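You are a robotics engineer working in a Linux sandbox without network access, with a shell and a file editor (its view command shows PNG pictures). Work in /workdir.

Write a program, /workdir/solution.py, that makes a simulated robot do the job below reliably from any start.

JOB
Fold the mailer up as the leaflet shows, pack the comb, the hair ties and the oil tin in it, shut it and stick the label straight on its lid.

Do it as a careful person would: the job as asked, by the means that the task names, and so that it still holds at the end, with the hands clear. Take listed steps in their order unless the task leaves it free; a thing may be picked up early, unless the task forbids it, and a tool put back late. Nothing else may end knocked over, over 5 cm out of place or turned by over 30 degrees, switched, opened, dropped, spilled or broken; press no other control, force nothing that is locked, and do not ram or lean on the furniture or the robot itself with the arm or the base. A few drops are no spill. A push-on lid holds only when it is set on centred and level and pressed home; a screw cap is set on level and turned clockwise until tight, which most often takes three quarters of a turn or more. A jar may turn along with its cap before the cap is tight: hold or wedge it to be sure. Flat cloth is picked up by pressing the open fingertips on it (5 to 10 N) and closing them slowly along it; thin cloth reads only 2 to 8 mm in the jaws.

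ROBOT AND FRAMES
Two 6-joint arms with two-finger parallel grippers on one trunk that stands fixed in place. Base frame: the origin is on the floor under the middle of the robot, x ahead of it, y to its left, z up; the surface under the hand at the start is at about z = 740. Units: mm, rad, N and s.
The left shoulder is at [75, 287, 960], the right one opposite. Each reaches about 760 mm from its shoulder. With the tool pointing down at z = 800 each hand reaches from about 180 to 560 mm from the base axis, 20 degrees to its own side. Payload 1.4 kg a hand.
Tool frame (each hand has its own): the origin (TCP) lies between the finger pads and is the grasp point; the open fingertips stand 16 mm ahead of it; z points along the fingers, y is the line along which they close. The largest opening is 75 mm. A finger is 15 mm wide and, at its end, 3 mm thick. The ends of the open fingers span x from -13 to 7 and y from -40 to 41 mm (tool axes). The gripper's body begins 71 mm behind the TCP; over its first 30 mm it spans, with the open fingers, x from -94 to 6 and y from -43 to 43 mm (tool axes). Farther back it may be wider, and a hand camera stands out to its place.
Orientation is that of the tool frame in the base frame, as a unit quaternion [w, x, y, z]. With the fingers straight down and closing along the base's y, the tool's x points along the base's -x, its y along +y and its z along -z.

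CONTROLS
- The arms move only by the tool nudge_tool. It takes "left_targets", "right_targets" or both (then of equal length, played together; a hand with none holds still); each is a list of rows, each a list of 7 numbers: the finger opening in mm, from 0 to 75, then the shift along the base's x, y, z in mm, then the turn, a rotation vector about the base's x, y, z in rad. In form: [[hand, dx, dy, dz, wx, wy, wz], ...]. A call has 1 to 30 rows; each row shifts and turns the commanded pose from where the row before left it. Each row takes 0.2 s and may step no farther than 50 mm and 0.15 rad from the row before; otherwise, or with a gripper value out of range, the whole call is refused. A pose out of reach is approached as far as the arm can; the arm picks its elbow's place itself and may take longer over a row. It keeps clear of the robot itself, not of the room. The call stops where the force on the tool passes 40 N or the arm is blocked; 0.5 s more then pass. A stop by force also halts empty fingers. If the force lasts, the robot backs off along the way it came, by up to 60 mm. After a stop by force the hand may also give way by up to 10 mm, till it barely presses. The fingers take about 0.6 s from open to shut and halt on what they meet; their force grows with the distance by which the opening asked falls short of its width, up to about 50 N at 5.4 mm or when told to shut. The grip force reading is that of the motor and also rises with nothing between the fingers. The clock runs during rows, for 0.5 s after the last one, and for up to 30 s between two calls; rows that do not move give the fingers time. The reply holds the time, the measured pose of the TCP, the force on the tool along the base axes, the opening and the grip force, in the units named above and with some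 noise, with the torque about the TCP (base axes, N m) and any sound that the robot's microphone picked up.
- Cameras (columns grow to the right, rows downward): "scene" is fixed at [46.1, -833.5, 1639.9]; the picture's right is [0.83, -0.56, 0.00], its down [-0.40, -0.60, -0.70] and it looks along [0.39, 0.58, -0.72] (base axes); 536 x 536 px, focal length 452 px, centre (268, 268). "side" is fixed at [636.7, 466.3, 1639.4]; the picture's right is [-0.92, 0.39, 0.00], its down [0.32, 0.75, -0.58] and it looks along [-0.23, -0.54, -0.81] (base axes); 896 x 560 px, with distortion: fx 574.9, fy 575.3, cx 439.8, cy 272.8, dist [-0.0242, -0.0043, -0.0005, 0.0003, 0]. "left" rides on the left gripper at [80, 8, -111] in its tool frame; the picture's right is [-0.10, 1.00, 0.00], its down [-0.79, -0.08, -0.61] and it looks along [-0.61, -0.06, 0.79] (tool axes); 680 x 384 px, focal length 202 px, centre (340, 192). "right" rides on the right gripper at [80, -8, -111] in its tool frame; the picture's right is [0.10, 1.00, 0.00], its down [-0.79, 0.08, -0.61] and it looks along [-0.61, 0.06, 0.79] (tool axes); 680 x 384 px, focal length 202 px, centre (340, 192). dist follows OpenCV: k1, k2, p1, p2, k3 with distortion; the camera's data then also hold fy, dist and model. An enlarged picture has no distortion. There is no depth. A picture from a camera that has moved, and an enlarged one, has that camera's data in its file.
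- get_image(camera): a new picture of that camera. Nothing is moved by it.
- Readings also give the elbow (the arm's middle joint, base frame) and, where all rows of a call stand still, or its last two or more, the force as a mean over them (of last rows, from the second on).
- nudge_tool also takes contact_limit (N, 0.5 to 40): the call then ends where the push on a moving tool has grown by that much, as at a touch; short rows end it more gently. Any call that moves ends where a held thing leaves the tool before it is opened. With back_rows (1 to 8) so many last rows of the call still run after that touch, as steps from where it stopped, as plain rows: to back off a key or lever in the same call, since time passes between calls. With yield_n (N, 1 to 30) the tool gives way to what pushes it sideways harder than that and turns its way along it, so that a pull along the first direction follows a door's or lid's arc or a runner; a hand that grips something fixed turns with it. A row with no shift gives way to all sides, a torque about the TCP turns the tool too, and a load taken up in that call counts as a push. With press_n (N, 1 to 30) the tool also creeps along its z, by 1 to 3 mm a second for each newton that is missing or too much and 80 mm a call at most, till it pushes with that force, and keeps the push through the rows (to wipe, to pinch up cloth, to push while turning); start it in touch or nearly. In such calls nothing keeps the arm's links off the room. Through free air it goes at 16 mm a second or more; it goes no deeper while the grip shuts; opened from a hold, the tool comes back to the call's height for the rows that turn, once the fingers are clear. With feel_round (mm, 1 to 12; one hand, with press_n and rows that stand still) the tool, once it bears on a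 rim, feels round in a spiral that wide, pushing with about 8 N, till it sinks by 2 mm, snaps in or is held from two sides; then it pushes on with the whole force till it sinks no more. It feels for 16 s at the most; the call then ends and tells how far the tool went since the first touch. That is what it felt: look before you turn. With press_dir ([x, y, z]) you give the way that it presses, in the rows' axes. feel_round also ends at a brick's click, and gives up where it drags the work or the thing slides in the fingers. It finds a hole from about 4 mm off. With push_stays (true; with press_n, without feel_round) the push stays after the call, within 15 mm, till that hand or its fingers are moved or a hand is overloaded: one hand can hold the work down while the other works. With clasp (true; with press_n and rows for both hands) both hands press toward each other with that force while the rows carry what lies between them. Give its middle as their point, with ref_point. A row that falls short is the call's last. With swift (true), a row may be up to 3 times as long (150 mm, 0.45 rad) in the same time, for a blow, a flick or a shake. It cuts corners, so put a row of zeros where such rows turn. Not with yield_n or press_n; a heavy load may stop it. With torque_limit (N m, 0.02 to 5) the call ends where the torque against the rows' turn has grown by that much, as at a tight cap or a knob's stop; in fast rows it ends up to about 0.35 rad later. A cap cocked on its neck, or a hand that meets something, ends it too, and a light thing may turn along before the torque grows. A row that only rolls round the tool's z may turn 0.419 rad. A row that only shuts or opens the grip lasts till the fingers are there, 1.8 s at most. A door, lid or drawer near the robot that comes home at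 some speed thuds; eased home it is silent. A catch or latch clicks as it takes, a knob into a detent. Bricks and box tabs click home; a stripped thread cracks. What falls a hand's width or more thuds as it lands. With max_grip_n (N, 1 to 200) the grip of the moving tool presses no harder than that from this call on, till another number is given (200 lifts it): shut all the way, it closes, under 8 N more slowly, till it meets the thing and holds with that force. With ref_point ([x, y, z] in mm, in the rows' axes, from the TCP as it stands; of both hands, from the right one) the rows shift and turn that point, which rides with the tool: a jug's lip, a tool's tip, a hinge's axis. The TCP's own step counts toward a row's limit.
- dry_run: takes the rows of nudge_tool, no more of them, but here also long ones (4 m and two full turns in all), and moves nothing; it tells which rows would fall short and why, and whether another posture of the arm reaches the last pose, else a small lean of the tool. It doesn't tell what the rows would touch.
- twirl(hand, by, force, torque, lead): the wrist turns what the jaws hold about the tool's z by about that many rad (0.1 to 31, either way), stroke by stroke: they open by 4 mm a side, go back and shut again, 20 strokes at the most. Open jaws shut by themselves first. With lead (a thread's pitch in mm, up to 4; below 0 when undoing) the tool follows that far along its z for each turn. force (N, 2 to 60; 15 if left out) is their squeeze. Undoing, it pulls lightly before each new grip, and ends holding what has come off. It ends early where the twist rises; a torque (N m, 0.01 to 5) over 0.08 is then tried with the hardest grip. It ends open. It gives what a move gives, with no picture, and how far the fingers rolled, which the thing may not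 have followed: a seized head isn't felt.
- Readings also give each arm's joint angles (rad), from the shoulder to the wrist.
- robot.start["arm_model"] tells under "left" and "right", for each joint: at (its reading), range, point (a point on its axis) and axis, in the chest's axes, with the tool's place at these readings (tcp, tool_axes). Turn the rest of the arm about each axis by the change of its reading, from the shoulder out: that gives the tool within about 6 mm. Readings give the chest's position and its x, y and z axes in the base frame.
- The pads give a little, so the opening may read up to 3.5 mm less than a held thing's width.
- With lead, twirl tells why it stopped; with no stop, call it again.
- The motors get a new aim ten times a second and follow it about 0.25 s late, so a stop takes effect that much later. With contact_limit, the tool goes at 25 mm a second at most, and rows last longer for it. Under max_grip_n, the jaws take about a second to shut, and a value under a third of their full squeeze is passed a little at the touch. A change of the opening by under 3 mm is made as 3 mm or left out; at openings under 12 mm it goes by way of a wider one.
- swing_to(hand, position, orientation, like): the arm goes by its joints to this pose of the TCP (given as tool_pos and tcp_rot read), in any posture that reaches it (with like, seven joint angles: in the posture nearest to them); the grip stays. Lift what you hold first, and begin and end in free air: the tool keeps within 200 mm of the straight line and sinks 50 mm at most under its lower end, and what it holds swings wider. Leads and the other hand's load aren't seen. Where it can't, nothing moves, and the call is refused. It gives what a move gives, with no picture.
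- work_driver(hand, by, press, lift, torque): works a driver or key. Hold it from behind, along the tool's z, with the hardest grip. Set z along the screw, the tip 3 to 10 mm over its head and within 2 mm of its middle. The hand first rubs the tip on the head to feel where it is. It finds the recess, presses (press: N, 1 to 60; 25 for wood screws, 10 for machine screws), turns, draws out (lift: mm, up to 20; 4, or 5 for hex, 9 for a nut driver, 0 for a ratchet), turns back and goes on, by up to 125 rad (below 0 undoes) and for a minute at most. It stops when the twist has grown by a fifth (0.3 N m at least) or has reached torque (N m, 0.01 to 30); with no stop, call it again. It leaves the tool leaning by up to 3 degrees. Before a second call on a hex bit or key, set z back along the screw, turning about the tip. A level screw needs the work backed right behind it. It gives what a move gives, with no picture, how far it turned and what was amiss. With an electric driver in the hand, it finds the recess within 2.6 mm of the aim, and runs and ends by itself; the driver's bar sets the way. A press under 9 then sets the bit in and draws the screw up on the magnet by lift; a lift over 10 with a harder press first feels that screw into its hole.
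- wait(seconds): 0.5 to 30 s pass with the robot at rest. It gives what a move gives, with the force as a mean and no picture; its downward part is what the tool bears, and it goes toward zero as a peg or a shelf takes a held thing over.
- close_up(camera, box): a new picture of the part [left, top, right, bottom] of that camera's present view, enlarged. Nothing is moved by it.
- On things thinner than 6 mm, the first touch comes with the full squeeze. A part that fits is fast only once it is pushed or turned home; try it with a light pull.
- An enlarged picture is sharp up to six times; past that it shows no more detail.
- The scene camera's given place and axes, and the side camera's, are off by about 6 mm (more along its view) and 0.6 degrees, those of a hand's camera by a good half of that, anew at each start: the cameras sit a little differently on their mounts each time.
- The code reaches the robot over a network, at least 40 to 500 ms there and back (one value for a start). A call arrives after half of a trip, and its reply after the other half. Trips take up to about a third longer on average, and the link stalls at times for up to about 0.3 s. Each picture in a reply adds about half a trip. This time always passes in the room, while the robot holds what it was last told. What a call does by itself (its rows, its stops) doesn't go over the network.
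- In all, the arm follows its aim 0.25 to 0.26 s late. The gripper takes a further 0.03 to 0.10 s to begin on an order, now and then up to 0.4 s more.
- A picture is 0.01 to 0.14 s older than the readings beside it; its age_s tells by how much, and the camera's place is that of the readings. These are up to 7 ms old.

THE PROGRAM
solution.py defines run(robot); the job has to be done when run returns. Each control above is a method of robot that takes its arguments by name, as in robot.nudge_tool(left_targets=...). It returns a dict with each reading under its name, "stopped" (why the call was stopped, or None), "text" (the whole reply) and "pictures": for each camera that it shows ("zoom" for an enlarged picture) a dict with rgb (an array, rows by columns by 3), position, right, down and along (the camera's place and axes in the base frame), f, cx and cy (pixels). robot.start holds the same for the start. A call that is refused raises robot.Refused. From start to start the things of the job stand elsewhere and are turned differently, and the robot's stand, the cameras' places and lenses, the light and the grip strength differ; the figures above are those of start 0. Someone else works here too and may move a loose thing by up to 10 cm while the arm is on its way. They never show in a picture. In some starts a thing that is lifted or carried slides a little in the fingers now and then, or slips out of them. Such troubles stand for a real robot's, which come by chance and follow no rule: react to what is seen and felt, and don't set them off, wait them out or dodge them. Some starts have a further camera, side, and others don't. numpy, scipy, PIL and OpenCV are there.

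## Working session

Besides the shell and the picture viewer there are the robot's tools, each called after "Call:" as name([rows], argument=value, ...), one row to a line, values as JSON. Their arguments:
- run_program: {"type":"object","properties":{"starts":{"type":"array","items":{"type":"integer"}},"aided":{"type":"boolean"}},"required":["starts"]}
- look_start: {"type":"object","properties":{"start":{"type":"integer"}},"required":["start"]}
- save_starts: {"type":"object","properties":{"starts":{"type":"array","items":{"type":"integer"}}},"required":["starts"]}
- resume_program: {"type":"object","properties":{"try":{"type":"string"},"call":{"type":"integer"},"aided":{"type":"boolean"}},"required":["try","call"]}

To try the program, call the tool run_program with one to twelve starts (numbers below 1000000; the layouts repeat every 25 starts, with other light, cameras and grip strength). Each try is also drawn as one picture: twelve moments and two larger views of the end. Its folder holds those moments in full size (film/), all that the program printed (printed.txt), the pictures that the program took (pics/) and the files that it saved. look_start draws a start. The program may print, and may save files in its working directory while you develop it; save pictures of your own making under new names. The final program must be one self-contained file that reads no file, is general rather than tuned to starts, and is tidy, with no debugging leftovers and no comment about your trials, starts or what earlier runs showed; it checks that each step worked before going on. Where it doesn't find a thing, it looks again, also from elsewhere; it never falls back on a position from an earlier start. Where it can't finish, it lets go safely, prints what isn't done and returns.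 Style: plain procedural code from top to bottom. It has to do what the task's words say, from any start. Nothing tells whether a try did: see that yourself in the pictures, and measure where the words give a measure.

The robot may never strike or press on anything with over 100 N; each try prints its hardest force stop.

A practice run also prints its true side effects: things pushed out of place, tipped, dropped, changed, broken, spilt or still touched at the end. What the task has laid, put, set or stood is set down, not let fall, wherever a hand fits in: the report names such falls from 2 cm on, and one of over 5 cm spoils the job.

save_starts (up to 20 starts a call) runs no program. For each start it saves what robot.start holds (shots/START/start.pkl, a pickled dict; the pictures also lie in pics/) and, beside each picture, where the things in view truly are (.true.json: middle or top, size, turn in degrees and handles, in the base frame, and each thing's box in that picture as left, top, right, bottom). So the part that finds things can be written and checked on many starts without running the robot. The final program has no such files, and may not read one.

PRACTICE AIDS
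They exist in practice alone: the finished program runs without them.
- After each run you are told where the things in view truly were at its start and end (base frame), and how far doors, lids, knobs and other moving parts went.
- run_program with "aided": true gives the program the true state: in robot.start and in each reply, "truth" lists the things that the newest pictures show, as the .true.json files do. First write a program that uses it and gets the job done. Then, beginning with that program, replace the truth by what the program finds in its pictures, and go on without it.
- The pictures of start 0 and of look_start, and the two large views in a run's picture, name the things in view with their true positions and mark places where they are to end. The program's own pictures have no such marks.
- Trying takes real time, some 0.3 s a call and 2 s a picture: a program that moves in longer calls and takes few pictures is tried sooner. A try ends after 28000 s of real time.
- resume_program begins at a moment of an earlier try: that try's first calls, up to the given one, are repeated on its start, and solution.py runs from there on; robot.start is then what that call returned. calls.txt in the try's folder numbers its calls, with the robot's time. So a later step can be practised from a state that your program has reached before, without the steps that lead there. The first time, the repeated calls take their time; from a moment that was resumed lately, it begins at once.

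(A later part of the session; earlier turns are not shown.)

Call:
run_program(starts=[514,515,517,518,519,520,522,524,527,546,538,534], aided=true)

```text
start 514: the program ran to its end; ended at 1682 s after 896 calls; force stops 1, the hardest at 40 N; side effects: none; picture: runs/093_start514/film.png
truly, at the start (base frame, mm): mailer middle [306.0, -66.0, 741.0], turned -80.0 degrees; comb middle [593.0, 216.0, 748.0], turned 172.0 degrees; mailer inside top [310.0, -65.0, 743.0], turned -80.0 degrees; hair ties middle [472.0, 206.0, 748.0], turned 88.0 degrees; oil tin middle [342.0, 245.0, 749.0], turned -24.0 degrees; label middle [482.0, -284.0, 815.0], turned -115.0 degrees; mailer right outer wall middle [329.0, -195.0, 741.0], turned to -0.0 degrees (shut 90.0, open 0.0); mailer left inner wall middle [272.0, 133.0, 741.0], turned to 0.0 degrees (shut 90.0, open 0.0); mailer left wall top middle [278.0, 99.0, 741.0], turned to 0.0 degrees (shut 90.0, open 0.0); mailer left outer wall middle [284.0, 63.0, 741.0], turned to -0.0 degrees (shut 90.0, open 0.0); mailer front wall middle [216.0, -81.0, 741.0], turned to 0.0 degrees (shut 90.0, open 0.0); mailer right front ear middle [238.0, -201.0, 741.0], turned to -0.0 degrees (shut 90.0, open 0.0); mailer left back ear middle [374.0, 69.0, 741.0], turned to 0.0 degrees (shut 90.0, open 0.0); mailer right wall top middle [335.0, -230.0, 741.0], turned to 0.0 degrees (shut 90.0, open 0.0); mailer back wall middle [397.0, -50.0, 741.0], turned to -0.0 degrees (shut 90.0, open 0.0); mailer right back ear middle [416.0, -170.0, 741.0], turned to 0.0 degrees (shut 90.0, open 0.0)
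truly, at the end (base frame, mm): mailer middle [377.0, -36.0, 741.0], turned -56.0 degrees; comb middle [407.0, -14.0, 751.0], turned 125.0 degrees; mailer inside top [380.0, -34.0, 743.0], turned -56.0 degrees; hair ties middle [382.0, -70.0, 751.0], turned 124.0 degrees; oil tin middle [338.0, -7.0, 752.0], turned -71.0 degrees; label middle [383.0, -56.0, 806.0], turned -57.0 degrees; mailer right front ear middle [403.0, -133.0, 773.0], turned to 89.5 degrees (shut 90.0, open 0.0); mailer right wall top middle [430.0, -115.0, 806.0], turned to 94.6 degrees (shut 90.0, open 0.0); mailer front wall middle [328.0, -70.0, 774.0], turned to 89.3 degrees (shut 90.0, open 0.0); mailer tuck flap middle [330.0, -68.0, 773.0], turned to 88.4 degrees (shut 90.0, open 0.0); mailer right outer wall middle [432.0, -118.0, 774.0], turned to 89.6 degrees (shut 90.0, open 0.0); mailer right lid wing middle [425.0, -106.0, 780.0], turned to 95.4 degrees (shut 90.0, open 0.0); mailer right inner wall middle [428.0, -112.0, 774.0], turned to 84.7 degrees (shut 90.0, open 0.0); label feeder middle [521.0, -302.0, 777.0], turned -115.0 degrees; mailer left wall top middle [323.0, 42.0, 807.0], turned to 83.3 degrees (shut 90.0, open 0.0); mailer lid middle [377.0, -36.0, 804.0], turned to 91.3 degrees (shut 90.0, open 0.0)
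truly, parts that move: mailer right outer wall turns from 90 (shut) to 0 (open) degrees: -0 at the start, -0.1 to 90.4 on the way, 89.6 at the end; mailer left inner wall turns from 90 (shut) to 0 (open) degrees: 0 at the start, 0 to 106.4 on the way, 96.1 at the end; mailer left wall top turns from 90 (shut) to 0 (open) degrees: 0 at the start, 0 to 99.8 on the way, 83.3 at the end; mailer left outer wall turns from 90 (shut) to 0 (open) degrees: -0 at the start, -0 to 90.4 on the way, 89.6 at the end; mailer front wall turns from 90 (shut) to 0 (open) degrees: 0 at the start, 0 to 148.6 on the way, 89.3 at the end; mailer right front ear turns from 90 (shut) to 0 (open) degrees: -0 at the start, -28.6 to 149.8 on the way, 89.5 at the end; mailer left back ear turns from 90 (shut) to 0 (open) degrees: 0 at the start, -27.9 to 148 on the way, 89.5 at the end; mailer right wall top turns from 90 (shut) to 0 (open) degrees: 0 at the start, 0 to 99.6 on the way, 94.6 at the end

start 515: the program ran to its end; ended at 1554 s after 829 calls; force stops 0; side effects: none; picture: runs/093_start515/film.png
truly, at the start (base frame, mm): mailer middle [361.0, -56.0, 741.0], turned -88.0 degrees; comb middle [603.0, 293.0, 748.0], turned -20.0 degrees; mailer inside top [365.0, -56.0, 743.0], turned -88.0 degrees; hair ties middle [307.0, 278.0, 748.0], turned 171.0 degrees; oil tin middle [532.0, 446.0, 749.0], turned 32.0 degrees; label middle [603.0, -332.0, 815.0], turned -82.0 degrees; mailer left inner wall middle [355.0, 146.0, 741.0], turned to 0.0 degrees (shut 90.0, open 0.0); mailer left wall top middle [356.0, 111.0, 741.0], turned to 0.0 degrees (shut 90.0, open 0.0); mailer front wall middle [270.0, -59.0, 741.0], turned to 0.0 degrees (shut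 90.0, open 0.0); mailer left outer wall middle [358.0, 75.0, 741.0], turned to -0.0 degrees (shut 90.0, open 0.0); mailer left front ear middle [268.0, 62.0, 741.0], turned to -0.0 degrees (shut 90.0, open 0.0); mailer right front ear middle [275.0, -180.0, 741.0], turned to -0.0 degrees (shut 90.0, open 0.0); mailer left back ear middle [448.0, 68.0, 741.0], turned to 0.0 degrees (shut 90.0, open 0.0); mailer right outer wall middle [365.0, -187.0, 741.0], turned to -0.0 degrees (shut 90.0, open 0.0); mailer right wall top middle [366.0, -223.0, 741.0], turned to 0.0 degrees (shut 90.0, open 0.0); mailer back wall middle [453.0, -54.0, 741.0], turned to -0.0 degrees (shut 90.0, open 0.0)
truly, at the end (base frame, mm): mailer middle [378.0, -41.0, 741.0], turned -56.0 degrees; comb middle [409.0, -21.0, 751.0], turned -56.0 degrees; mailer inside top [381.0, -39.0, 743.0], turned -56.0 degrees; hair ties middle [380.0, -76.0, 751.0], turned 124.0 degrees; oil tin middle [341.0, -15.0, 752.0], turned -51.0 degrees; label middle [387.0, -60.0, 806.0], turned -57.0 degrees; mailer right front ear middle [404.0, -138.0, 773.0], turned to 89.5 degrees (shut 90.0, open 0.0); mailer right wall top middle [432.0, -120.0, 806.0], turned to 94.6 degrees (shut 90.0, open 0.0); mailer front wall middle [329.0, -75.0, 774.0], turned to 89.4 degrees (shut 90.0, open 0.0); mailer tuck flap middle [331.0, -73.0, 773.0], turned to 88.3 degrees (shut 90.0, open 0.0); mailer right lid wing middle [427.0, -111.0, 780.0], turned to 94.2 degrees (shut 90.0, open 0.0); mailer right outer wall middle [434.0, -123.0, 774.0], turned to 89.6 degrees (shut 90.0, open 0.0); mailer right inner wall middle [430.0, -117.0, 774.0], turned to 84.8 degrees (shut 90.0, open 0.0); mailer lid middle [378.0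, -41.0, 804.0], turned to 91.3 degrees (shut 90.0, open 0.0); mailer left wall top middle [324.0, 37.0, 807.0], turned to 83.0 degrees (shut 90.0, open 0.0); mailer right back ear middle [458.0, -102.0, 772.0], turned to 89.5 degrees (shut 90.0, open 0.0)
truly, parts that move: mailer left inner wall turns from 90 (shut) to 0 (open) degrees: 0 at the start, 0 to 102.5 on the way, 96.3 at the end; mailer left wall top turns from 90 (shut) to 0 (open) degrees: 0 at the start, 0 to 99.5 on the way, 83 at the end; mailer front wall turns from 90 (shut) to 0 (open) degrees: 0 at the start, 0 to 148.9 on the way, 89.4 at the end; mailer left outer wall turns from 90 (shut) to 0 (open) degrees: -0 at the start, -0 to 90.4 on the way, 89.6 at the end; mailer left front ear turns from 90 (shut) to 0 (open) degrees: -0 at the start, -30 to 155.6 on the way, 89.6 at the end; mailer right front ear turns from 90 (shut) to 0 (open) degrees: -0 at the start, -30 to 151.9 on the way, 89.5 at the end; mailer left back ear turns from 90 (shut) to 0 (open) degrees: 0 at the start, -28.7 to 146.9 on the way, 89.5 at the end; mailer right outer wall turns from 90 (shut) to 0 (open) degrees: -0 at the start, -0.1 to 90.4 on the way, 89.6 at the end

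start 517: the program ran to its end; ended at 1610 s after 929 calls; force stops 0; side effects: none; picture: runs/093_start517/film.png
truly, at the start (base frame, mm): mailer middle [250.0, -3.0, 741.0], turned -86.0 degrees; comb middle [478.0, 421.0, 748.0], turned 42.0 degrees; mailer inside top [254.0, -3.0, 743.0], turned -86.0 degrees; hair ties middle [452.0, 268.0, 748.0], turned -3.0 degrees; oil tin middle [627.0, 221.0, 749.0], turned -142.0 degrees; label middle [502.0, -308.0, 815.0], turned -88.0 degrees; mailer right back ear middle [348.0, -118.0, 741.0], turned to 0.0 degrees (shut 90.0, open 0.0); mailer back wall middle [341.0, 3.0, 741.0], turned to -0.0 degrees (shut 90.0, open 0.0); mailer right outer wall middle [259.0, -134.0, 741.0], turned to -0.0 degrees (shut 90.0, open 0.0); mailer left inner wall middle [236.0, 199.0, 741.0], turned to 0.0 degrees (shut 90.0, open 0.0); mailer right wall top middle [261.0, -169.0, 741.0], turned to 0.0 degrees (shut 90.0, open 0.0); mailer right lid wing middle [439.0, -101.0, 741.0], turned to 0.0 degrees (shut 90.0, open 0.0); mailer left wall top middle [239.0, 164.0, 741.0], turned to 0.0 degrees (shut 90.0, open 0.0); mailer lid middle [431.0, 9.0, 741.0], turned to -0.0 degrees (shut 90.0, open 0.0); mailer right inner wall middle [264.0, -205.0, 741.0], turned to 0.0 degrees (shut 90.0, open 0.0); mailer left back ear middle [332.0, 124.0, 741.0], turned to 0.0 degrees (shut 90.0, open 0.0)
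truly, at the end (base frame, mm): mailer middle [398.0, -35.0, 741.0], turned -55.0 degrees; comb middle [428.0, -14.0, 751.0], turned -56.0 degrees; mailer inside top [402.0, -33.0, 743.0], turned -55.0 degrees; hair ties middle [399.0, -62.0, 751.0], turned -55.0 degrees; oil tin middle [359.0, -7.0, 752.0], turned 157.0 degrees; label middle [408.0, -52.0, 806.0], turned -56.0 degrees; mailer right front ear middle [425.0, -132.0, 773.0], turned to 89.5 degrees (shut 90.0, open 0.0); mailer right wall top middle [452.0, -113.0, 806.0], turned to 94.6 degrees (shut 90.0, open 0.0); mailer front wall middle [349.0, -68.0, 774.0], turned to 89.3 degrees (shut 90.0, open 0.0); mailer tuck flap middle [352.0, -67.0, 773.0], turned to 88.4 degrees (shut 90.0, open 0.0); mailer right lid wing middle [447.0, -105.0, 780.0], turned to 93.3 degrees (shut 90.0, open 0.0); mailer right outer wall middle [454.0, -116.0, 774.0], turned to 89.6 degrees (shut 90.0, open 0.0); mailer right inner wall middle [450.0, -110.0, 774.0], turned to 84.7 degrees (shut 90.0, open 0.0); label feeder middle [545.0, -306.0, 777.0], turned -88.0 degrees; mailer lid middle [399.0, -35.0, 804.0], turned to 91.2 degrees (shut 90.0, open 0.0); mailer left wall top middle [344.0, 44.0, 807.0], turned to 81.8 degrees (shut 90.0, open 0.0)
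truly, parts that move: mailer right back ear turns from 90 (shut) to 0 (open) degrees: 0 at the start, -26.2 to 146.7 on the way, 89.5 at the end; mailer back wall turns from 90 (shut) to 0 (open) degrees: -0 at the start, -0.1 to 147 on the way, 91.1 at the end; mailer right outer wall turns from 90 (shut) to 0 (open) degrees: -0 at the start, -0.1 to 90.4 on the way, 89.6 at the end; mailer left inner wall turns from 90 (shut) to 0 (open) degrees: 0 at the start, -0.1 to 105.9 on the way, 97.5 at the end; mailer right wall top turns from 90 (shut) to 0 (open) degrees: 0 at the start, -0.1 to 99.7 on the way, 94.6 at the end; mailer right lid wing turns from 90 (shut) to 0 (open) degrees: 0 at the start, 0 to 157.4 on the way, 93.3 at the end; mailer left wall top turns from 90 (shut) to 0 (open) degrees: 0 at the start, -0.1 to 99.5 on the way, 81.8 at the end; mailer lid turns from 90 (shut) to 0 (open) degrees: -0 at the start, -4.5 to 91.3 on the way, 91.2 at the end

start 518: the program ran to its end; ended at 1520 s after 889 calls; force stops 1, the hardest at 40 N; side effects: none; picture: runs/093_start518/film.png
truly, at the start (base frame, mm): mailer middle [262.0, -7.0, 741.0], turned -96.0 degrees; comb middle [428.0, 242.0, 748.0], turned 99.0 degrees; mailer inside top [266.0, -8.0, 743.0], turned -96.0 degrees; hair ties middle [537.0, 375.0, 748.0], turned 158.0 degrees; oil tin middle [629.0, 63.0, 749.0], turned 169.0 degrees; label middle [468.0, -241.0, 815.0], turned -98.0 degrees; mailer right outer wall middle [248.0, -138.0, 741.0], turned to -0.0 degrees (shut 90.0, open 0.0); mailer back wall middle [353.0, -17.0, 741.0], turned to -0.0 degrees (shut 90.0, open 0.0); mailer right back ear middle [339.0, -137.0, 741.0], turned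 to 0.0 degrees (shut 90.0, open 0.0); mailer front wall middle [171.0, 2.0, 741.0], turned to -0.0 degrees (shut 90.0, open 0.0); mailer right wall top middle [244.0, -173.0, 741.0], turned to 0.0 degrees (shut 90.0, open 0.0); mailer right front ear middle [159.0, -119.0, 741.0], turned to -0.0 degrees (shut 90.0, open 0.0); mailer right inner wall middle [241.0, -208.0, 741.0], turned to 0.0 degrees (shut 90.0, open 0.0); mailer lid middle [442.0, -26.0, 741.0], turned to -0.0 degrees (shut 90.0, open 0.0); mailer right lid wing middle [431.0, -137.0, 741.0], turned to 0.0 degrees (shut 90.0, open 0.0); mailer left outer wall middle [275.0, 123.0, 741.0], turned to -0.0 degrees (shut 90.0, open 0.0)
truly, at the end (base frame, mm): mailer middle [398.0, -25.0, 741.0], turned -55.0 degrees; comb middle [422.0, 2.0, 751.0], turned 125.0 degrees; mailer inside top [401.0, -23.0, 743.0], turned -55.0 degrees; hair ties middle [400.0, -58.0, 751.0], turned 125.0 degrees; oil tin middle [360.0, -1.0, 752.0], turned 123.0 degrees; label middle [405.0, -44.0, 806.0], turned -54.0 degrees; mailer right front ear middle [425.0, -122.0, 773.0], turned to 89.5 degrees (shut 90.0, open 0.0); label feeder middle [510.0, -247.0, 777.0], turned -98.0 degrees; mailer right wall top middle [452.0, -104.0, 806.0], turned to 93.0 degrees (shut 90.0, open 0.0); mailer front wall middle [349.0, -59.0, 774.0], turned to 89.2 degrees (shut 90.0, open 0.0); mailer tuck flap middle [352.0, -58.0, 773.0], turned to 88.5 degrees (shut 90.0, open 0.0); mailer right outer wall middle [454.0, -106.0, 774.0], turned to 89.6 degrees (shut 90.0, open 0.0); mailer right lid wing middle [447.0, -95.0, 780.0], turned to 94.5 degrees (shut 90.0, open 0.0); mailer right inner wall middle [450.0, -100.0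, 774.0], turned to 86.4 degrees (shut 90.0, open 0.0); mailer left wall top middle [343.0, 53.0, 806.0], turned to 92.1 degrees (shut 90.0, open 0.0); mailer left back ear middle [370.0, 71.0, 772.0], turned to 89.5 degrees (shut 90.0, open 0.0)
truly, parts that move: mailer right outer wall turns from 90 (shut) to 0 (open) degrees: -0 at the start, -0.1 to 90.4 on the way, 89.6 at the end; mailer back wall turns from 90 (shut) to 0 (open) degrees: -0 at the start, -0.1 to 148.5 on the way, 91.2 at the end; mailer right back ear turns from 90 (shut) to 0 (open) degrees: 0 at the start, -29.3 to 149.2 on the way, 89.5 at the end; mailer front wall turns from 90 (shut) to 0 (open) degrees: -0 at the start, -0 to 149.3 on the way, 89.2 at the end; mailer right wall top turns from 90 (shut) to 0 (open) degrees: 0 at the start, -0.3 to 99.7 on the way, 93 at the end; mailer right front ear turns from 90 (shut) to 0 (open) degrees: -0 at the start, -31.7 to 151.2 on the way, 89.5 at the end; mailer right inner wall turns from 90 (shut) to 0 (open) degrees: 0 at the start, 0 to 111.5 on the way, 86.4 at the end; mailer lid turns from 90 (shut) to 0 (open) degrees: -0 at the start, -4.7 to 91.2 on the way, 91.1 at the end

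start 519: the program ran to its end; ended at 1680 s after 1011 calls; force stops 1, the hardest at 40 N; side effects: none; picture: runs/093_start519/film.png
truly, at the start (base frame, mm): mailer middle [327.0, -105.0, 741.0], turned -90.0 degrees; comb middle [544.0, 324.0, 748.0], turned -63.0 degrees; mailer inside top [331.0, -105.0, 743.0], turned -90.0 degrees; hair ties middle [359.0, 296.0, 748.0], turned 179.0 degrees; oil tin middle [495.0, 170.0, 749.0], turned -13.0 degrees; label middle [491.0, -329.0, 815.0], turned -103.0 degrees; mailer front wall middle [236.0, -106.0, 741.0], turned to 0.0 degrees (shut 90.0, open 0.0); mailer back wall middle [419.0, -105.0, 741.0], turned to -0.0 degrees (shut 90.0, open 0.0); mailer left outer wall middle [327.0, 26.0, 741.0], turned to -0.0 degrees (shut 90.0, open 0.0); mailer left front ear middle [237.0, 15.0, 741.0], turned to -0.0 degrees (shut 90.0, open 0.0); mailer left back ear middle [417.0, 16.0, 741.0], turned to 0.0 degrees (shut 90.0, open 0.0); mailer left wall top middle [327.0, 61.0, 741.0], turned to 0.0 degrees (shut 90.0, open 0.0); mailer right outer wall middle [328.0, -236.0, 741.0], turned to -0.0 degrees (shut 90.0, open 0.0); mailer left inner wall middle [326.0, 97.0, 741.0], turned to 0.0 degrees (shut 90.0, open 0.0); mailer right front ear middle [238.0, -227.0, 741.0], turned to -0.0 degrees (shut 90.0, open 0.0); mailer right back ear middle [418.0, -226.0, 741.0], turned to 0.0 degrees (shut 90.0, open 0.0)
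truly, at the end (base frame, mm): mailer middle [391.0, -39.0, 741.0], turned -56.0 degrees; comb middle [409.0, 0.0, 751.0], turned -56.0 degrees; mailer inside top [394.0, -36.0, 743.0], turned -56.0 degrees; hair ties middle [405.0, -77.0, 751.0], turned 125.0 degrees; oil tin middle [355.0, -12.0, 752.0], turned -66.0 degrees; label middle [399.0, -56.0, 806.0], turned -57.0 degrees; mailer right front ear middle [416.0, -136.0, 773.0], turned to 89.5 degrees (shut 90.0, open 0.0); mailer right wall top middle [444.0, -118.0, 806.0], turned to 93.8 degrees (shut 90.0, open 0.0); mailer front wall middle [341.0, -72.0, 774.0], turned to 89.2 degrees (shut 90.0, open 0.0); mailer tuck flap middle [344.0, -70.0, 773.0], turned to 88.5 degrees (shut 90.0, open 0.0); mailer right outer wall middle [445.0, -120.0, 774.0], turned to 89.6 degrees (shut 90.0, open 0.0); mailer right lid wing middle [438.0, -109.0, 780.0], turned to 95.0 degrees (shut 90.0, open 0.0); mailer right inner wall middle [441.0, -115.0, 774.0], turned to 85.5 degrees (shut 90.0, open 0.0); label feeder middle [533.0, -338.0, 777.0], turned -103.0 degrees; mailer left wall top middle [338.0, 41.0, 806.0], turned to 92.2 degrees (shut 90.0, open 0.0); mailer left back ear middle [364.0, 58.0, 772.0], turned to 89.5 degrees (shut 90.0, open 0.0)
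truly, parts that move: mailer front wall turns from 90 (shut) to 0 (open) degrees: 0 at the start, 0 to 149.6 on the way, 89.2 at the end; mailer back wall turns from 90 (shut) to 0 (open) degrees: -0 at the start, -0.7 to 148 on the way, 91.1 at the end; mailer left outer wall turns from 90 (shut) to 0 (open) degrees: -0 at the start, -0 to 90.4 on the way, 89.6 at the end; mailer left front ear turns from 90 (shut) to 0 (open) degrees: -0 at the start, -32.9 to 154.3 on the way, 89.5 at the end; mailer left back ear turns from 90 (shut) to 0 (open) degrees: 0 at the start, -27.8 to 148.2 on the way, 89.5 at the end; mailer left wall top turns from 90 (shut) to 0 (open) degrees: 0 at the start, 0 to 98.8 on the way, 92.2 at the end; mailer right outer wall turns from 90 (shut) to 0 (open) degrees: -0 at the start, -0 to 90.4 on the way, 89.6 at the end; mailer left inner wall turns from 90 (shut) to 0 (open) degrees: 0 at the start, -0.1 to 111.7 on the way, 87.1 at the end

start 520: the program ran to its end; ended at 1443 s after 834 calls; force stops 0; side effects: none; picture: runs/093_start520/film.png
truly, at the start (base frame, mm): mailer middle [285.0, -35.0, 741.0], turned -71.0 degrees; comb middle [654.0, 158.0, 748.0], turned 17.0 degrees; mailer inside top [288.0, -34.0, 743.0], turned -71.0 degrees; hair ties middle [397.0, 272.0, 748.0], turned -109.0 degrees; oil tin middle [494.0, 217.0, 749.0], turned 150.0 degrees; label middle [554.0, -376.0, 815.0], turned -77.0 degrees; mailer right outer wall middle [328.0, -159.0, 741.0], turned to -0.0 degrees (shut 90.0, open 0.0); mailer right wall top middle [340.0, -193.0, 741.0], turned to 0.0 degrees (shut 90.0, open 0.0); mailer right front ear middle [240.0, -180.0, 741.0], turned to -0.0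 degrees (shut 90.0, open 0.0); mailer left lid wing middle [419.0, 130.0, 741.0], turned to 0.0 degrees (shut 90.0, open 0.0); mailer right back ear middle [410.0, -120.0, 741.0], turned to 0.0 degrees (shut 90.0, open 0.0); mailer right inner wall middle [352.0, -226.0, 741.0], turned to 0.0 degrees (shut 90.0, open 0.0); mailer left back ear middle [329.0, 109.0, 741.0], turned to 0.0 degrees (shut 90.0, open 0.0); mailer front wall middle [199.0, -66.0, 741.0], turned to 0.0 degrees (shut 90.0, open 0.0); mailer back wall middle [371.0, -5.0, 741.0], turned to -0.0 degrees (shut 90.0, open 0.0); mailer left inner wall middle [217.0, 155.0, 741.0], turned to 0.0 degrees (shut 90.0, open 0.0)
truly, at the end (base frame, mm): mailer middle [402.0, -28.0, 741.0], turned -55.0 degrees; comb middle [433.0, -7.0, 751.0], turned -55.0 degrees; mailer inside top [405.0, -26.0, 743.0], turned -55.0 degrees; hair ties middle [405.0, -59.0, 751.0], turned 125.0 degrees; oil tin middle [363.0, 0.0, 752.0], turned 94.0 degrees; label middle [410.0, -45.0, 806.0], turned -57.0 degrees; mailer right front ear middle [430.0, -125.0, 773.0], turned to 89.5 degrees (shut 90.0, open 0.0); mailer right wall top middle [457.0, -106.0, 806.0], turned to 93.5 degrees (shut 90.0, open 0.0); mailer front wall middle [353.0, -62.0, 774.0], turned to 89.2 degrees (shut 90.0, open 0.0); mailer tuck flap middle [356.0, -60.0, 773.0], turned to 88.5 degrees (shut 90.0, open 0.0); mailer right lid wing middle [452.0, -97.0, 780.0], turned to 94.4 degrees (shut 90.0, open 0.0); mailer right outer wall middle [459.0, -109.0, 774.0], turned to 89.6 degrees (shut 90.0, open 0.0); mailer right inner wall middle [455.0, -103.0, 774.0], turned to 85.9 degrees (shut 90.0, open 0.0); mailer left wall top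 middle [348.0, 50.0, 807.0], turned to 84.4 degrees (shut 90.0, open 0.0); mailer left back ear middle [374.0, 68.0, 772.0], turned to 89.5 degrees (shut 90.0, open 0.0); mailer lid middle [402.0, -28.0, 804.0], turned to 91.1 degrees (shut 90.0, open 0.0)
truly, parts that move: mailer right outer wall turns from 90 (shut) to 0 (open) degrees: -0 at the start, -0 to 90.4 on the way, 89.6 at the end; mailer right wall top turns from 90 (shut) to 0 (open) degrees: 0 at the start, -0.6 to 99.1 on the way, 93.5 at the end; mailer right front ear turns from 90 (shut) to 0 (open) degrees: -0 at the start, -28.9 to 151.9 on the way, 89.5 at the end; mailer left lid wing turns from 90 (shut) to 0 (open) degrees: 0 at the start, -4.8 to 158.9 on the way, 94.1 at the end; mailer right back ear turns from 90 (shut) to 0 (open) degrees: 0 at the start, -25.5 to 150.5 on the way, 89.5 at the end; mailer right inner wall turns from 90 (shut) to 0 (open) degrees: 0 at the start, 0 to 107.8 on the way, 85.9 at the end; mailer left back ear turns from 90 (shut) to 0 (open) degrees: 0 at the start, -25.5 to 150.6 on the way, 89.5 at the end; mailer front wall turns from 90 (shut) to 0 (open) degrees: 0 at the start, 0 to 148.7 on the way, 89.2 at the end

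start 522: the program ran to its end; ended at 1427 s after 877 calls; force stops 0; side effects: none; picture: runs/093_start522/film.png
truly, at the start (base frame, mm): mailer middle [313.0, -4.0, 741.0], turned -68.0 degrees; comb middle [619.0, 320.0, 748.0], turned 14.0 degrees; mailer inside top [317.0, -2.0, 743.0], turned -68.0 degrees; hair ties middle [435.0, 397.0, 748.0], turned 43.0 degrees; oil tin middle [360.0, 240.0, 749.0], turned -49.0 degrees; label middle [412.0, -304.0, 815.0], turned -96.0 degrees; mailer front wall middle [228.0, -37.0, 741.0], turned to 0.0 degrees (shut 90.0, open 0.0); mailer right front ear middle [274.0, -149.0, 741.0], turned to -0.0 degrees (shut 90.0, open 0.0); mailer right outer wall middle [362.0, -125.0, 741.0], turned to -0.0 degrees (shut 90.0, open 0.0); mailer left front ear middle [185.0, 76.0, 741.0], turned to -0.0 degrees (shut 90.0, open 0.0); mailer back wall middle [399.0, 30.0, 741.0], turned to -0.0 degrees (shut 90.0, open 0.0); mailer right wall top middle [375.0, -159.0, 741.0], turned to 0.0 degrees (shut 90.0, open 0.0); mailer left outer wall middle [265.0, 118.0, 741.0], turned to -0.0 degrees (shut 90.0, open 0.0); mailer right back ear middle [442.0, -83.0, 741.0], turned to 0.0 degrees (shut 90.0, open 0.0); mailer right inner wall middle [388.0, -191.0, 741.0], turned to 0.0 degrees (shut 90.0, open 0.0); mailer left wall top middle [252.0, 152.0, 741.0], turned to 0.0 degrees (shut 90.0, open 0.0)
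truly, at the end (base frame, mm): mailer middle [377.0, -40.0, 741.0], turned -57.0 degrees; comb middle [407.0, -18.0, 751.0], turned -57.0 degrees; mailer inside top [380.0, -37.0, 743.0], turned -57.0 degrees; hair ties middle [379.0, -70.0, 751.0], turned -57.0 degrees; oil tin middle [341.0, -12.0, 752.0], turned -110.0 degrees; label middle [386.0, -57.0, 806.0], turned -57.0 degrees; label feeder middle [454.0, -308.0, 777.0], turned -96.0 degrees; mailer right front ear middle [402.0, -137.0, 773.0], turned to 89.5 degrees (shut 90.0, open 0.0); mailer right wall top middle [429.0, -119.0, 806.0], turned to 93.9 degrees (shut 90.0, open 0.0); mailer front wall middle [327.0, -72.0, 774.0], turned to 89.3 degrees (shut 90.0, open 0.0); mailer tuck flap middle [330.0, -71.0, 773.0], turned to 88.4 degrees (shut 90.0, open 0.0); mailer right lid wing middle [425.0, -111.0, 780.0], turned to 93.7 degrees (shut 90.0, open 0.0); mailer right outer wall middle [431.0, -122.0, 774.0], turned to 89.6 degrees (shut 90.0, open 0.0); mailer right inner wall middle [427.0, -116.0, 774.0], turned to 85.5 degrees (shut 90.0, open 0.0); mailer left wall top middle [325.0, 40.0, 807.0], turned to 80.9 degrees (shut 90.0, open 0.0); mailer lid middle [377.0, -39.0, 804.0], turned to 91.2 degrees (shut 90.0, open 0.0)
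truly, parts that move: mailer front wall turns from 90 (shut) to 0 (open) degrees: 0 at the start, 0 to 148.9 on the way, 89.3 at the end; mailer right front ear turns from 90 (shut) to 0 (open) degrees: -0 at the start, -29.8 to 151.3 on the way, 89.5 at the end; mailer right outer wall turns from 90 (shut) to 0 (open) degrees: -0 at the start, -0 to 90.4 on the way, 89.6 at the end; mailer left front ear turns from 90 (shut) to 0 (open) degrees: -0 at the start, -29.8 to 149.3 on the way, 89.5 at the end; mailer back wall turns from 90 (shut) to 0 (open) degrees: -0 at the start, -0 to 147.5 on the way, 91.1 at the end; mailer right wall top turns from 90 (shut) to 0 (open) degrees: 0 at the start, -0.6 to 99.6 on the way, 93.9 at the end; mailer left outer wall turns from 90 (shut) to 0 (open) degrees: -0 at the start, -0 to 90.4 on the way, 89.6 at the end; mailer right back ear turns from 90 (shut) to 0 (open) degrees: 0 at the start, -27.8 to 147 on the way, 89.5 at the end

start 524: the program ran to its end; ended at 1399 s after 879 calls; force stops 0; side effects: none; picture: runs/093_start524/film.png
truly, at the start (base frame, mm): mailer middle [494.0, 80.0, 741.0], turned 149.0 degrees; comb middle [629.0, 298.0, 748.0], turned 102.0 degrees; mailer inside top [492.0, 77.0, 743.0], turned 149.0 degrees; hair ties middle [372.0, 415.0, 748.0], turned 171.0 degrees; oil tin middle [713.0, 153.0, 749.0], turned -74.0 degrees; label middle [554.0, -303.0, 815.0], turned -91.0 degrees; mailer right lid wing middle [306.0, -20.0, 741.0], turned to 0.0 degrees (shut 90.0, open 0.0); mailer right back ear middle [344.0, 64.0, 741.0], turned to 0.0 degrees (shut 90.0, open 0.0); mailer lid middle [402.0, -76.0, 741.0], turned to -0.0 degrees (shut 90.0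, open 0.0); mailer tuck flap middle [358.0, -150.0, 741.0], turned to -0.0 degrees (shut 90.0, open 0.0); mailer right inner wall middle [320.0, 183.0, 741.0], turned to 0.0 degrees (shut 90.0, open 0.0); mailer right wall top middle [351.0, 165.0, 741.0], turned to 0.0 degrees (shut 90.0, open 0.0); mailer right outer wall middle [381.0, 147.0, 741.0], turned to -0.0 degrees (shut 90.0, open 0.0); mailer back wall middle [448.0, 1.0, 741.0], turned to -0.0 degrees (shut 90.0, open 0.0); mailer right front ear middle [436.0, 220.0, 741.0], turned to -0.0 degrees (shut 90.0, open 0.0); mailer left lid wing middle [497.0, -133.0, 741.0], turned to 0.0 degrees (shut 90.0, open 0.0)
truly, at the end (base frame, mm): mailer middle [402.0, -36.0, 741.0], turned -58.0 degrees; comb middle [435.0, -20.0, 751.0], turned 121.0 degrees; mailer inside top [406.0, -34.0, 743.0], turned -58.0 degrees; hair ties middle [401.0, -67.0, 751.0], turned 122.0 degrees; oil tin middle [366.0, -10.0, 752.0], turned -129.0 degrees; label middle [409.0, -55.0, 806.0], turned -60.0 degrees; mailer right front ear middle [425.0, -134.0, 773.0], turned to 89.5 degrees (shut 90.0, open 0.0); mailer right wall top middle [453.0, -117.0, 806.0], turned to 93.7 degrees (shut 90.0, open 0.0); mailer front wall middle [352.0, -68.0, 774.0], turned to 89.3 degrees (shut 90.0, open 0.0); mailer tuck flap middle [355.0, -66.0, 773.0], turned to 88.6 degrees (shut 90.0, open 0.0); mailer right outer wall middle [455.0, -119.0, 774.0], turned to 89.6 degrees (shut 90.0, open 0.0); mailer right lid wing middle [448.0, -108.0, 780.0], turned to 94.3 degrees (shut 90.0, open 0.0); mailer right inner wall middle [451.0, -113.0, 774.0], turned to 85.7 degrees (shut 90.0, open 0.0); mailer left wall top middle [352.0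, 45.0, 806.0], turned to 92.1 degrees (shut 90.0, open 0.0); mailer left back ear middle [379.0, 62.0, 772.0], turned to 89.5 degrees (shut 90.0, open 0.0); mailer lid middle [403.0, -36.0, 804.0], turned to 91.1 degrees (shut 90.0, open 0.0)
truly, parts that move: mailer right lid wing turns from 90 (shut) to 0 (open) degrees: 0 at the start, 0 to 160.1 on the way, 94.3 at the end; mailer right back ear turns from 90 (shut) to 0 (open) degrees: 0 at the start, -27.7 to 150.1 on the way, 89.5 at the end; mailer lid turns from 90 (shut) to 0 (open) degrees: -0 at the start, -4.5 to 91.2 on the way, 91.1 at the end; mailer tuck flap turns from 90 (shut) to 0 (open) degrees: -0 at the start, -0 to 141.8 on the way, 88.6 at the end; mailer right inner wall turns from 90 (shut) to 0 (open) degrees: 0 at the start, 0 to 109.4 on the way, 85.7 at the end; mailer right wall top turns from 90 (shut) to 0 (open) degrees: 0 at the start, -0.4 to 99.5 on the way, 93.7 at the end; mailer right outer wall turns from 90 (shut) to 0 (open) degrees: -0 at the start, -0 to 90.4 on the way, 89.6 at the end; mailer back wall turns from 90 (shut) to 0 (open) degrees: -0 at the start, -0 to 147.5 on the way, 91.1 at the end
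Stopped: the controller broke the call off; the robot may have moved. Not done: laying the label, pressing the label down.

start 527: the program ran to its end; ended at 1570 s after 879 calls; force stops 1, the hardest at 40 N; side effects: none; picture: runs/093_start527/film.png
truly, at the start (base frame, mm): mailer middle [301.0, -119.0, 741.0], turned -90.0 degrees; comb middle [474.0, 107.0, 748.0], turned 161.0 degrees; mailer inside top [305.0, -119.0, 743.0], turned -90.0 degrees; hair ties middle [429.0, 211.0, 748.0], turned 128.0 degrees; oil tin middle [624.0, 78.0, 749.0], turned 109.0 degrees; label middle [447.0, -387.0, 815.0], turned -57.0 degrees; mailer back wall middle [393.0, -118.0, 741.0], turned to -0.0 degrees (shut 90.0, open 0.0); mailer right back ear middle [392.0, -240.0, 741.0], turned to 0.0 degrees (shut 90.0, open 0.0); mailer right outer wall middle [302.0, -250.0, 741.0], turned to -0.0 degrees (shut 90.0, open 0.0); mailer right wall top middle [303.0, -286.0, 741.0], turned to 0.0 degrees (shut 90.0, open 0.0); mailer lid middle [483.0, -118.0, 741.0], turned to -0.0 degrees (shut 90.0, open 0.0); mailer right lid wing middle [484.0, -229.0, 741.0], turned to 0.0 degrees (shut 90.0, open 0.0); mailer front wall middle [210.0, -120.0, 741.0], turned to 0.0 degrees (shut 90.0, open 0.0); mailer right front ear middle [212.0, -241.0, 741.0], turned to -0.0 degrees (shut 90.0, open 0.0); mailer right inner wall middle [303.0, -321.0, 741.0], turned to 0.0 degrees (shut 90.0, open 0.0); mailer left back ear middle [391.0, 3.0, 741.0], turned to 0.0 degrees (shut 90.0, open 0.0)
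truly, at the end (base frame, mm): mailer middle [373.0, -25.0, 741.0], turned -54.0 degrees; comb middle [403.0, -3.0, 751.0], turned 126.0 degrees; mailer inside top [376.0, -22.0, 743.0], turned -54.0 degrees; hair ties middle [377.0, -56.0, 751.0], turned 127.0 degrees; oil tin middle [334.0, 1.0, 752.0], turned 68.0 degrees; label middle [383.0, -43.0, 806.0], turned -54.0 degrees; mailer right front ear middle [402.0, -121.0, 773.0], turned to 89.5 degrees (shut 90.0, open 0.0); label feeder middle [483.0, -363.0, 777.0], turned -57.0 degrees; mailer right wall top middle [429.0, -102.0, 806.0], turned to 93.5 degrees (shut 90.0, open 0.0); mailer front wall middle [325.0, -59.0, 774.0], turned to 89.3 degrees (shut 90.0, open 0.0); mailer tuck flap middle [327.0, -58.0, 773.0], turned to 88.4 degrees (shut 90.0, open 0.0); mailer right lid wing middle [423.0, -93.0, 780.0], turned to 94.2 degrees (shut 90.0, open 0.0); mailer right outer wall middle [431.0, -104.0, 774.0], turned to 89.6 degrees (shut 90.0, open 0.0); mailer right inner wall middle [426.0, -98.0, 774.0], turned to 85.9 degrees (shut 90.0, open 0.0); mailer left wall top middle [317.0, 52.0, 807.0], turned to 84.6 degrees (shut 90.0, open 0.0); mailer lid middle [373.0, -24.0, 804.0], turned to 91.2 degrees (shut 90.0, open 0.0)
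truly, parts that move: mailer back wall turns from 90 (shut) to 0 (open) degrees: -0 at the start, -0.1 to 149.1 on the way, 91.1 at the end; mailer right back ear turns from 90 (shut) to 0 (open) degrees: 0 at the start, -32.3 to 149.5 on the way, 89.5 at the end; mailer right outer wall turns from 90 (shut) to 0 (open) degrees: -0 at the start, -0 to 90.4 on the way, 89.6 at the end; mailer right wall top turns from 90 (shut) to 0 (open) degrees: 0 at the start, -0.1 to 99.4 on the way, 93.5 at the end; mailer lid turns from 90 (shut) to 0 (open) degrees: -0 at the start, -4 to 91.2 on the way, 91.2 at the end; mailer right lid wing turns from 90 (shut) to 0 (open) degrees: 0 at the start, 0 to 159.7 on the way, 94.2 at the end; mailer front wall turns from 90 (shut) to 0 (open) degrees: 0 at the start, 0 to 149.9 on the way, 89.3 at the end; mailer right front ear turns from 90 (shut) to 0 (open) degrees: -0 at the start, -34.1 to 149.6 on the way, 89.5 at the end

start 546: the program ran to its end; ended at 1497 s after 892 calls; force stops 1, the hardest at 40 N; side effects: none; picture: runs/093_start546/film.png
truly, at the start (base frame, mm): mailer middle [316.0, -49.0, 741.0], turned -116.0 degrees; comb middle [576.0, 112.0, 748.0], turned -125.0 degrees; mailer inside top [319.0, -51.0, 743.0], turned -116.0 degrees; hair ties middle [326.0, 265.0, 748.0], turned -70.0 degrees; oil tin middle [526.0, 315.0, 749.0], turned -68.0 degrees; label middle [344.0, -418.0, 815.0], turned -76.0 degrees; mailer left inner wall middle [404.0, 132.0, 741.0], turned to 0.0 degrees (shut 90.0, open 0.0); mailer left wall top middle [389.0, 101.0, 741.0], turned to 0.0 degrees (shut 90.0, open 0.0); mailer left front ear middle [288.0, 99.0, 741.0], turned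 to -0.0 degrees (shut 90.0, open 0.0); mailer left outer wall middle [373.0, 68.0, 741.0], turned to -0.0 degrees (shut 90.0, open 0.0); mailer right outer wall middle [258.0, -167.0, 741.0], turned to -0.0 degrees (shut 90.0, open 0.0); mailer front wall middle [234.0, -9.0, 741.0], turned to 0.0 degrees (shut 90.0, open 0.0); mailer right front ear middle [182.0, -119.0, 741.0], turned to -0.0 degrees (shut 90.0, open 0.0); mailer right wall top middle [243.0, -199.0, 741.0], turned to 0.0 degrees (shut 90.0, open 0.0); mailer back wall middle [398.0, -90.0, 741.0], turned to -0.0 degrees (shut 90.0, open 0.0); mailer right back ear middle [344.0, -198.0, 741.0], turned to 0.0 degrees (shut 90.0, open 0.0)
truly, at the end (base frame, mm): mailer middle [398.0, -20.0, 741.0], turned -55.0 degrees; comb middle [429.0, 0.0, 751.0], turned 125.0 degrees; mailer inside top [402.0, -18.0, 743.0], turned -55.0 degrees; hair ties middle [402.0, -54.0, 751.0], turned -56.0 degrees; oil tin middle [360.0, 9.0, 752.0], turned -136.0 degrees; label middle [409.0, -38.0, 806.0], turned -55.0 degrees; label feeder middle [386.0, -408.0, 777.0], turned -76.0 degrees; mailer right front ear middle [427.0, -117.0, 773.0], turned to 89.5 degrees (shut 90.0, open 0.0); mailer right wall top middle [454.0, -98.0, 806.0], turned to 94.1 degrees (shut 90.0, open 0.0); mailer front wall middle [350.0, -54.0, 774.0], turned to 89.3 degrees (shut 90.0, open 0.0); mailer tuck flap middle [352.0, -52.0, 773.0], turned to 88.4 degrees (shut 90.0, open 0.0); mailer right outer wall middle [455.0, -100.0, 774.0], turned to 89.6 degrees (shut 90.0, open 0.0); mailer right lid wing middle [448.0, -88.0, 780.0], turned to 95.8 degrees (shut 90.0, open 0.0); mailer right inner wall middle [451.0, -94.0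, 774.0], turned to 85.2 degrees (shut 90.0, open 0.0); mailer left wall top middle [343.0, 58.0, 807.0], turned to 83.9 degrees (shut 90.0, open 0.0); mailer lid middle [399.0, -20.0, 804.0], turned to 91.2 degrees (shut 90.0, open 0.0)
truly, parts that move: mailer left inner wall turns from 90 (shut) to 0 (open) degrees: 0 at the start, 0 to 109.2 on the way, 95.5 at the end; mailer left wall top turns from 90 (shut) to 0 (open) degrees: 0 at the start, 0 to 99.7 on the way, 83.9 at the end; mailer left front ear turns from 90 (shut) to 0 (open) degrees: -0 at the start, -32.7 to 153.6 on the way, 89.5 at the end; mailer left outer wall turns from 90 (shut) to 0 (open) degrees: -0 at the start, -0 to 90.4 on the way, 89.6 at the end; mailer right outer wall turns from 90 (shut) to 0 (open) degrees: -0 at the start, -0 to 90.4 on the way, 89.6 at the end; mailer front wall turns from 90 (shut) to 0 (open) degrees: 0 at the start, 0 to 149.5 on the way, 89.3 at the end; mailer right front ear turns from 90 (shut) to 0 (open) degrees: -0 at the start, -32.7 to 150.1 on the way, 89.5 at the end; mailer right wall top turns from 90 (shut) to 0 (open) degrees: 0 at the start, -0.2 to 99.8 on the way, 94.1 at the end

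start 538: the program ran to its end; ended at 1626 s after 881 calls; force stops 0; side effects: none; picture: runs/093_start538/film.png
truly, at the start (base frame, mm): mailer middle [308.0, 137.0, 741.0], turned -122.0 degrees; comb middle [667.0, 275.0, 748.0], turned -27.0 degrees; mailer inside top [311.0, 135.0, 743.0], turned -122.0 degrees; hair ties middle [625.0, 391.0, 748.0], turned 176.0 degrees; oil tin middle [351.0, 429.0, 749.0], turned -60.0 degrees; label middle [506.0, -213.0, 815.0], turned -126.0 degrees; mailer right outer wall middle [237.0, 26.0, 741.0], turned to -0.0 degrees (shut 90.0, open 0.0); mailer right wall top middle [218.0, -4.0, 741.0], turned to 0.0 degrees (shut 90.0, open 0.0); mailer right back ear middle [319.0, -14.0, 741.0], turned to 0.0 degrees (shut 90.0, open 0.0); mailer right inner wall middle [199.0, -34.0, 741.0], turned to 0.0 degrees (shut 90.0, open 0.0); mailer right front ear middle [166.0, 83.0, 741.0], turned to -0.0 degrees (shut 90.0, open 0.0); mailer back wall middle [385.0, 88.0, 741.0], turned to -0.0 degrees (shut 90.0, open 0.0); mailer right lid wing middle [401.0, -55.0, 741.0], turned to 0.0 degrees (shut 90.0, open 0.0); mailer front wall middle [231.0, 186.0, 741.0], turned to 0.0 degrees (shut 90.0, open 0.0); mailer left front ear middle [297.0, 288.0, 741.0], turned to -0.0 degrees (shut 90.0, open 0.0); mailer lid middle [461.0, 39.0, 741.0], turned to -0.0 degrees (shut 90.0, open 0.0)
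truly, at the end (base frame, mm): mailer middle [388.0, -34.0, 741.0], turned -58.0 degrees; comb middle [413.0, -7.0, 751.0], turned -57.0 degrees; mailer inside top [391.0, -31.0, 743.0], turned -58.0 degrees; hair ties middle [393.0, -71.0, 751.0], turned 123.0 degrees; oil tin middle [347.0, -4.0, 752.0], turned -163.0 degrees; label middle [397.0, -53.0, 806.0], turned -58.0 degrees; mailer right front ear middle [410.0, -132.0, 773.0], turned to 89.5 degrees (shut 90.0, open 0.0); mailer right wall top middle [438.0, -114.0, 806.0], turned to 93.7 degrees (shut 90.0, open 0.0); mailer front wall middle [337.0, -65.0, 774.0], turned to 89.4 degrees (shut 90.0, open 0.0); mailer tuck flap middle [340.0, -63.0, 773.0], turned to 88.3 degrees (shut 90.0, open 0.0); mailer right outer wall middle [440.0, -117.0, 774.0], turned to 89.6 degrees (shut 90.0, open 0.0); mailer right lid wing middle [434.0, -105.0, 780.0], turned to 95.4 degrees (shut 90.0, open 0.0); mailer right inner wall middle [436.0, -111.0, 774.0], turned to 85.6 degrees (shut 90.0, open 0.0); mailer left wall top middle [337.0, 47.0, 806.0], turned to 91.8 degrees (shut 90.0, open 0.0); mailer left back ear middle [364.0, 64.0, 772.0], turned to 89.5 degrees (shut 90.0, open 0.0); mailer lid middle [388.0, -33.0, 804.0], turned to 91.3 degrees (shut 90.0, open 0.0)
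truly, parts that move: mailer right outer wall turns from 90 (shut) to 0 (open) degrees: -0 at the start, -0 to 90.4 on the way, 89.6 at the end; mailer right wall top turns from 90 (shut) to 0 (open) degrees: 0 at the start, -0.3 to 98.9 on the way, 93.7 at the end; mailer right back ear turns from 90 (shut) to 0 (open) degrees: 0 at the start, -26.5 to 147.9 on the way, 89.5 at the end; mailer right inner wall turns from 90 (shut) to 0 (open) degrees: 0 at the start, 0 to 107.4 on the way, 85.6 at the end; mailer right front ear turns from 90 (shut) to 0 (open) degrees: -0 at the start, -29.6 to 150.1 on the way, 89.5 at the end; mailer back wall turns from 90 (shut) to 0 (open) degrees: -0 at the start, -0.1 to 147.1 on the way, 91 at the end; mailer right lid wing turns from 90 (shut) to 0 (open) degrees: 0 at the start, 0 to 160.8 on the way, 95.4 at the end; mailer front wall turns from 90 (shut) to 0 (open) degrees: 0 at the start, 0 to 148.8 on the way, 89.4 at the end

start 534: the program ran to its end; ended at 1582 s after 1016 calls; force stops 2, the hardest at 40 N; side effects: none; picture: runs/093_start534/film.png
truly, at the start (base frame, mm): mailer middle [404.0, -16.0, 741.0], turned 54.0 degrees; comb middle [534.0, 286.0, 748.0], turned 29.0 degrees; mailer inside top [401.0, -14.0, 743.0], turned 54.0 degrees; hair ties middle [685.0, 111.0, 748.0], turned -109.0 degrees; oil tin middle [349.0, 300.0, 749.0], turned -69.0 degrees; label middle [373.0, -297.0, 815.0], turned -101.0 degrees; mailer left outer wall middle [326.0, -121.0, 741.0], turned to -0.0 degrees (shut 90.0, open 0.0); mailer left wall top middle [305.0, -150.0, 741.0], turned to 0.0 degrees (shut 90.0, open 0.0); mailer left inner wall middle [284.0, -179.0, 741.0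], turned to 0.0 degrees (shut 90.0, open 0.0); mailer left back ear middle [260.0, -60.0, 741.0], turned to 0.0 degrees (shut 90.0, open 0.0); mailer left front ear middle [405.0, -167.0, 741.0], turned to -0.0 degrees (shut 90.0, open 0.0); mailer back wall middle [331.0, 38.0, 741.0], turned to -0.0 degrees (shut 90.0, open 0.0); mailer left lid wing middle [192.0, 3.0, 741.0], turned to 0.0 degrees (shut 90.0, open 0.0); mailer front wall middle [478.0, -70.0, 741.0], turned to 0.0 degrees (shut 90.0, open 0.0); label feeder middle [415.0, -306.0, 777.0], turned -101.0 degrees; mailer lid middle [258.0, 92.0, 741.0], turned to -0.0 degrees (shut 90.0, open 0.0)
truly, at the end (base frame, mm): mailer middle [393.0, -40.0, 741.0], turned -57.0 degrees; comb middle [415.0, -8.0, 751.0], turned -57.0 degrees; mailer inside top [396.0, -38.0, 743.0], turned -57.0 degrees; hair ties middle [396.0, -72.0, 751.0], turned -57.0 degrees; oil tin middle [354.0, -11.0, 752.0], turned -138.0 degrees; label middle [401.0, -58.0, 806.0], turned -57.0 degrees; label feeder middle [415.0, -305.0, 777.0], turned -101.0 degrees; mailer right front ear middle [417.0, -137.0, 773.0], turned to 89.5 degrees (shut 90.0, open 0.0); mailer right wall top middle [445.0, -119.0, 806.0], turned to 94.0 degrees (shut 90.0, open 0.0); mailer front wall middle [343.0, -72.0, 774.0], turned to 89.3 degrees (shut 90.0, open 0.0); mailer tuck flap middle [345.0, -71.0, 773.0], turned to 88.4 degrees (shut 90.0, open 0.0); mailer right lid wing middle [440.0, -110.0, 780.0], turned to 95.0 degrees (shut 90.0, open 0.0); mailer right outer wall middle [447.0, -122.0, 774.0], turned to 89.6 degrees (shut 90.0, open 0.0); mailer right inner wall middle [443.0, -116.0, 774.0], turned to 85.4 degrees (shut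 90.0, open 0.0); mailer lid middle [393.0, -40.0, 804.0], turned to 91.2 degrees (shut 90.0, open 0.0); mailer left wall top middle [340.0, 40.0, 807.0], turned to 89.1 degrees (shut 90.0, open 0.0)
truly, parts that move: mailer left outer wall turns from 90 (shut) to 0 (open) degrees: -0 at the start, -0 to 90.4 on the way, 89.6 at the end; mailer left wall top turns from 90 (shut) to 0 (open) degrees: 0 at the start, -0.1 to 99.8 on the way, 89.1 at the end; mailer left inner wall turns from 90 (shut) to 0 (open) degrees: 0 at the start, 0 to 111.4 on the way, 90.2 at the end; mailer left back ear turns from 90 (shut) to 0 (open) degrees: 0 at the start, -21.5 to 146.5 on the way, 89.5 at the end; mailer left front ear turns from 90 (shut) to 0 (open) degrees: -0 at the start, -29.2 to 153.2 on the way, 89.5 at the end; mailer back wall turns from 90 (shut) to 0 (open) degrees: -0 at the start, -0.6 to 145.4 on the way, 91.1 at the end; mailer left lid wing turns from 90 (shut) to 0 (open) degrees: 0 at the start, -4.8 to 159.2 on the way, 94 at the end; mailer front wall turns from 90 (shut) to 0 (open) degrees: 0 at the start, 0 to 148.8 on the way, 89.3 at the end
```

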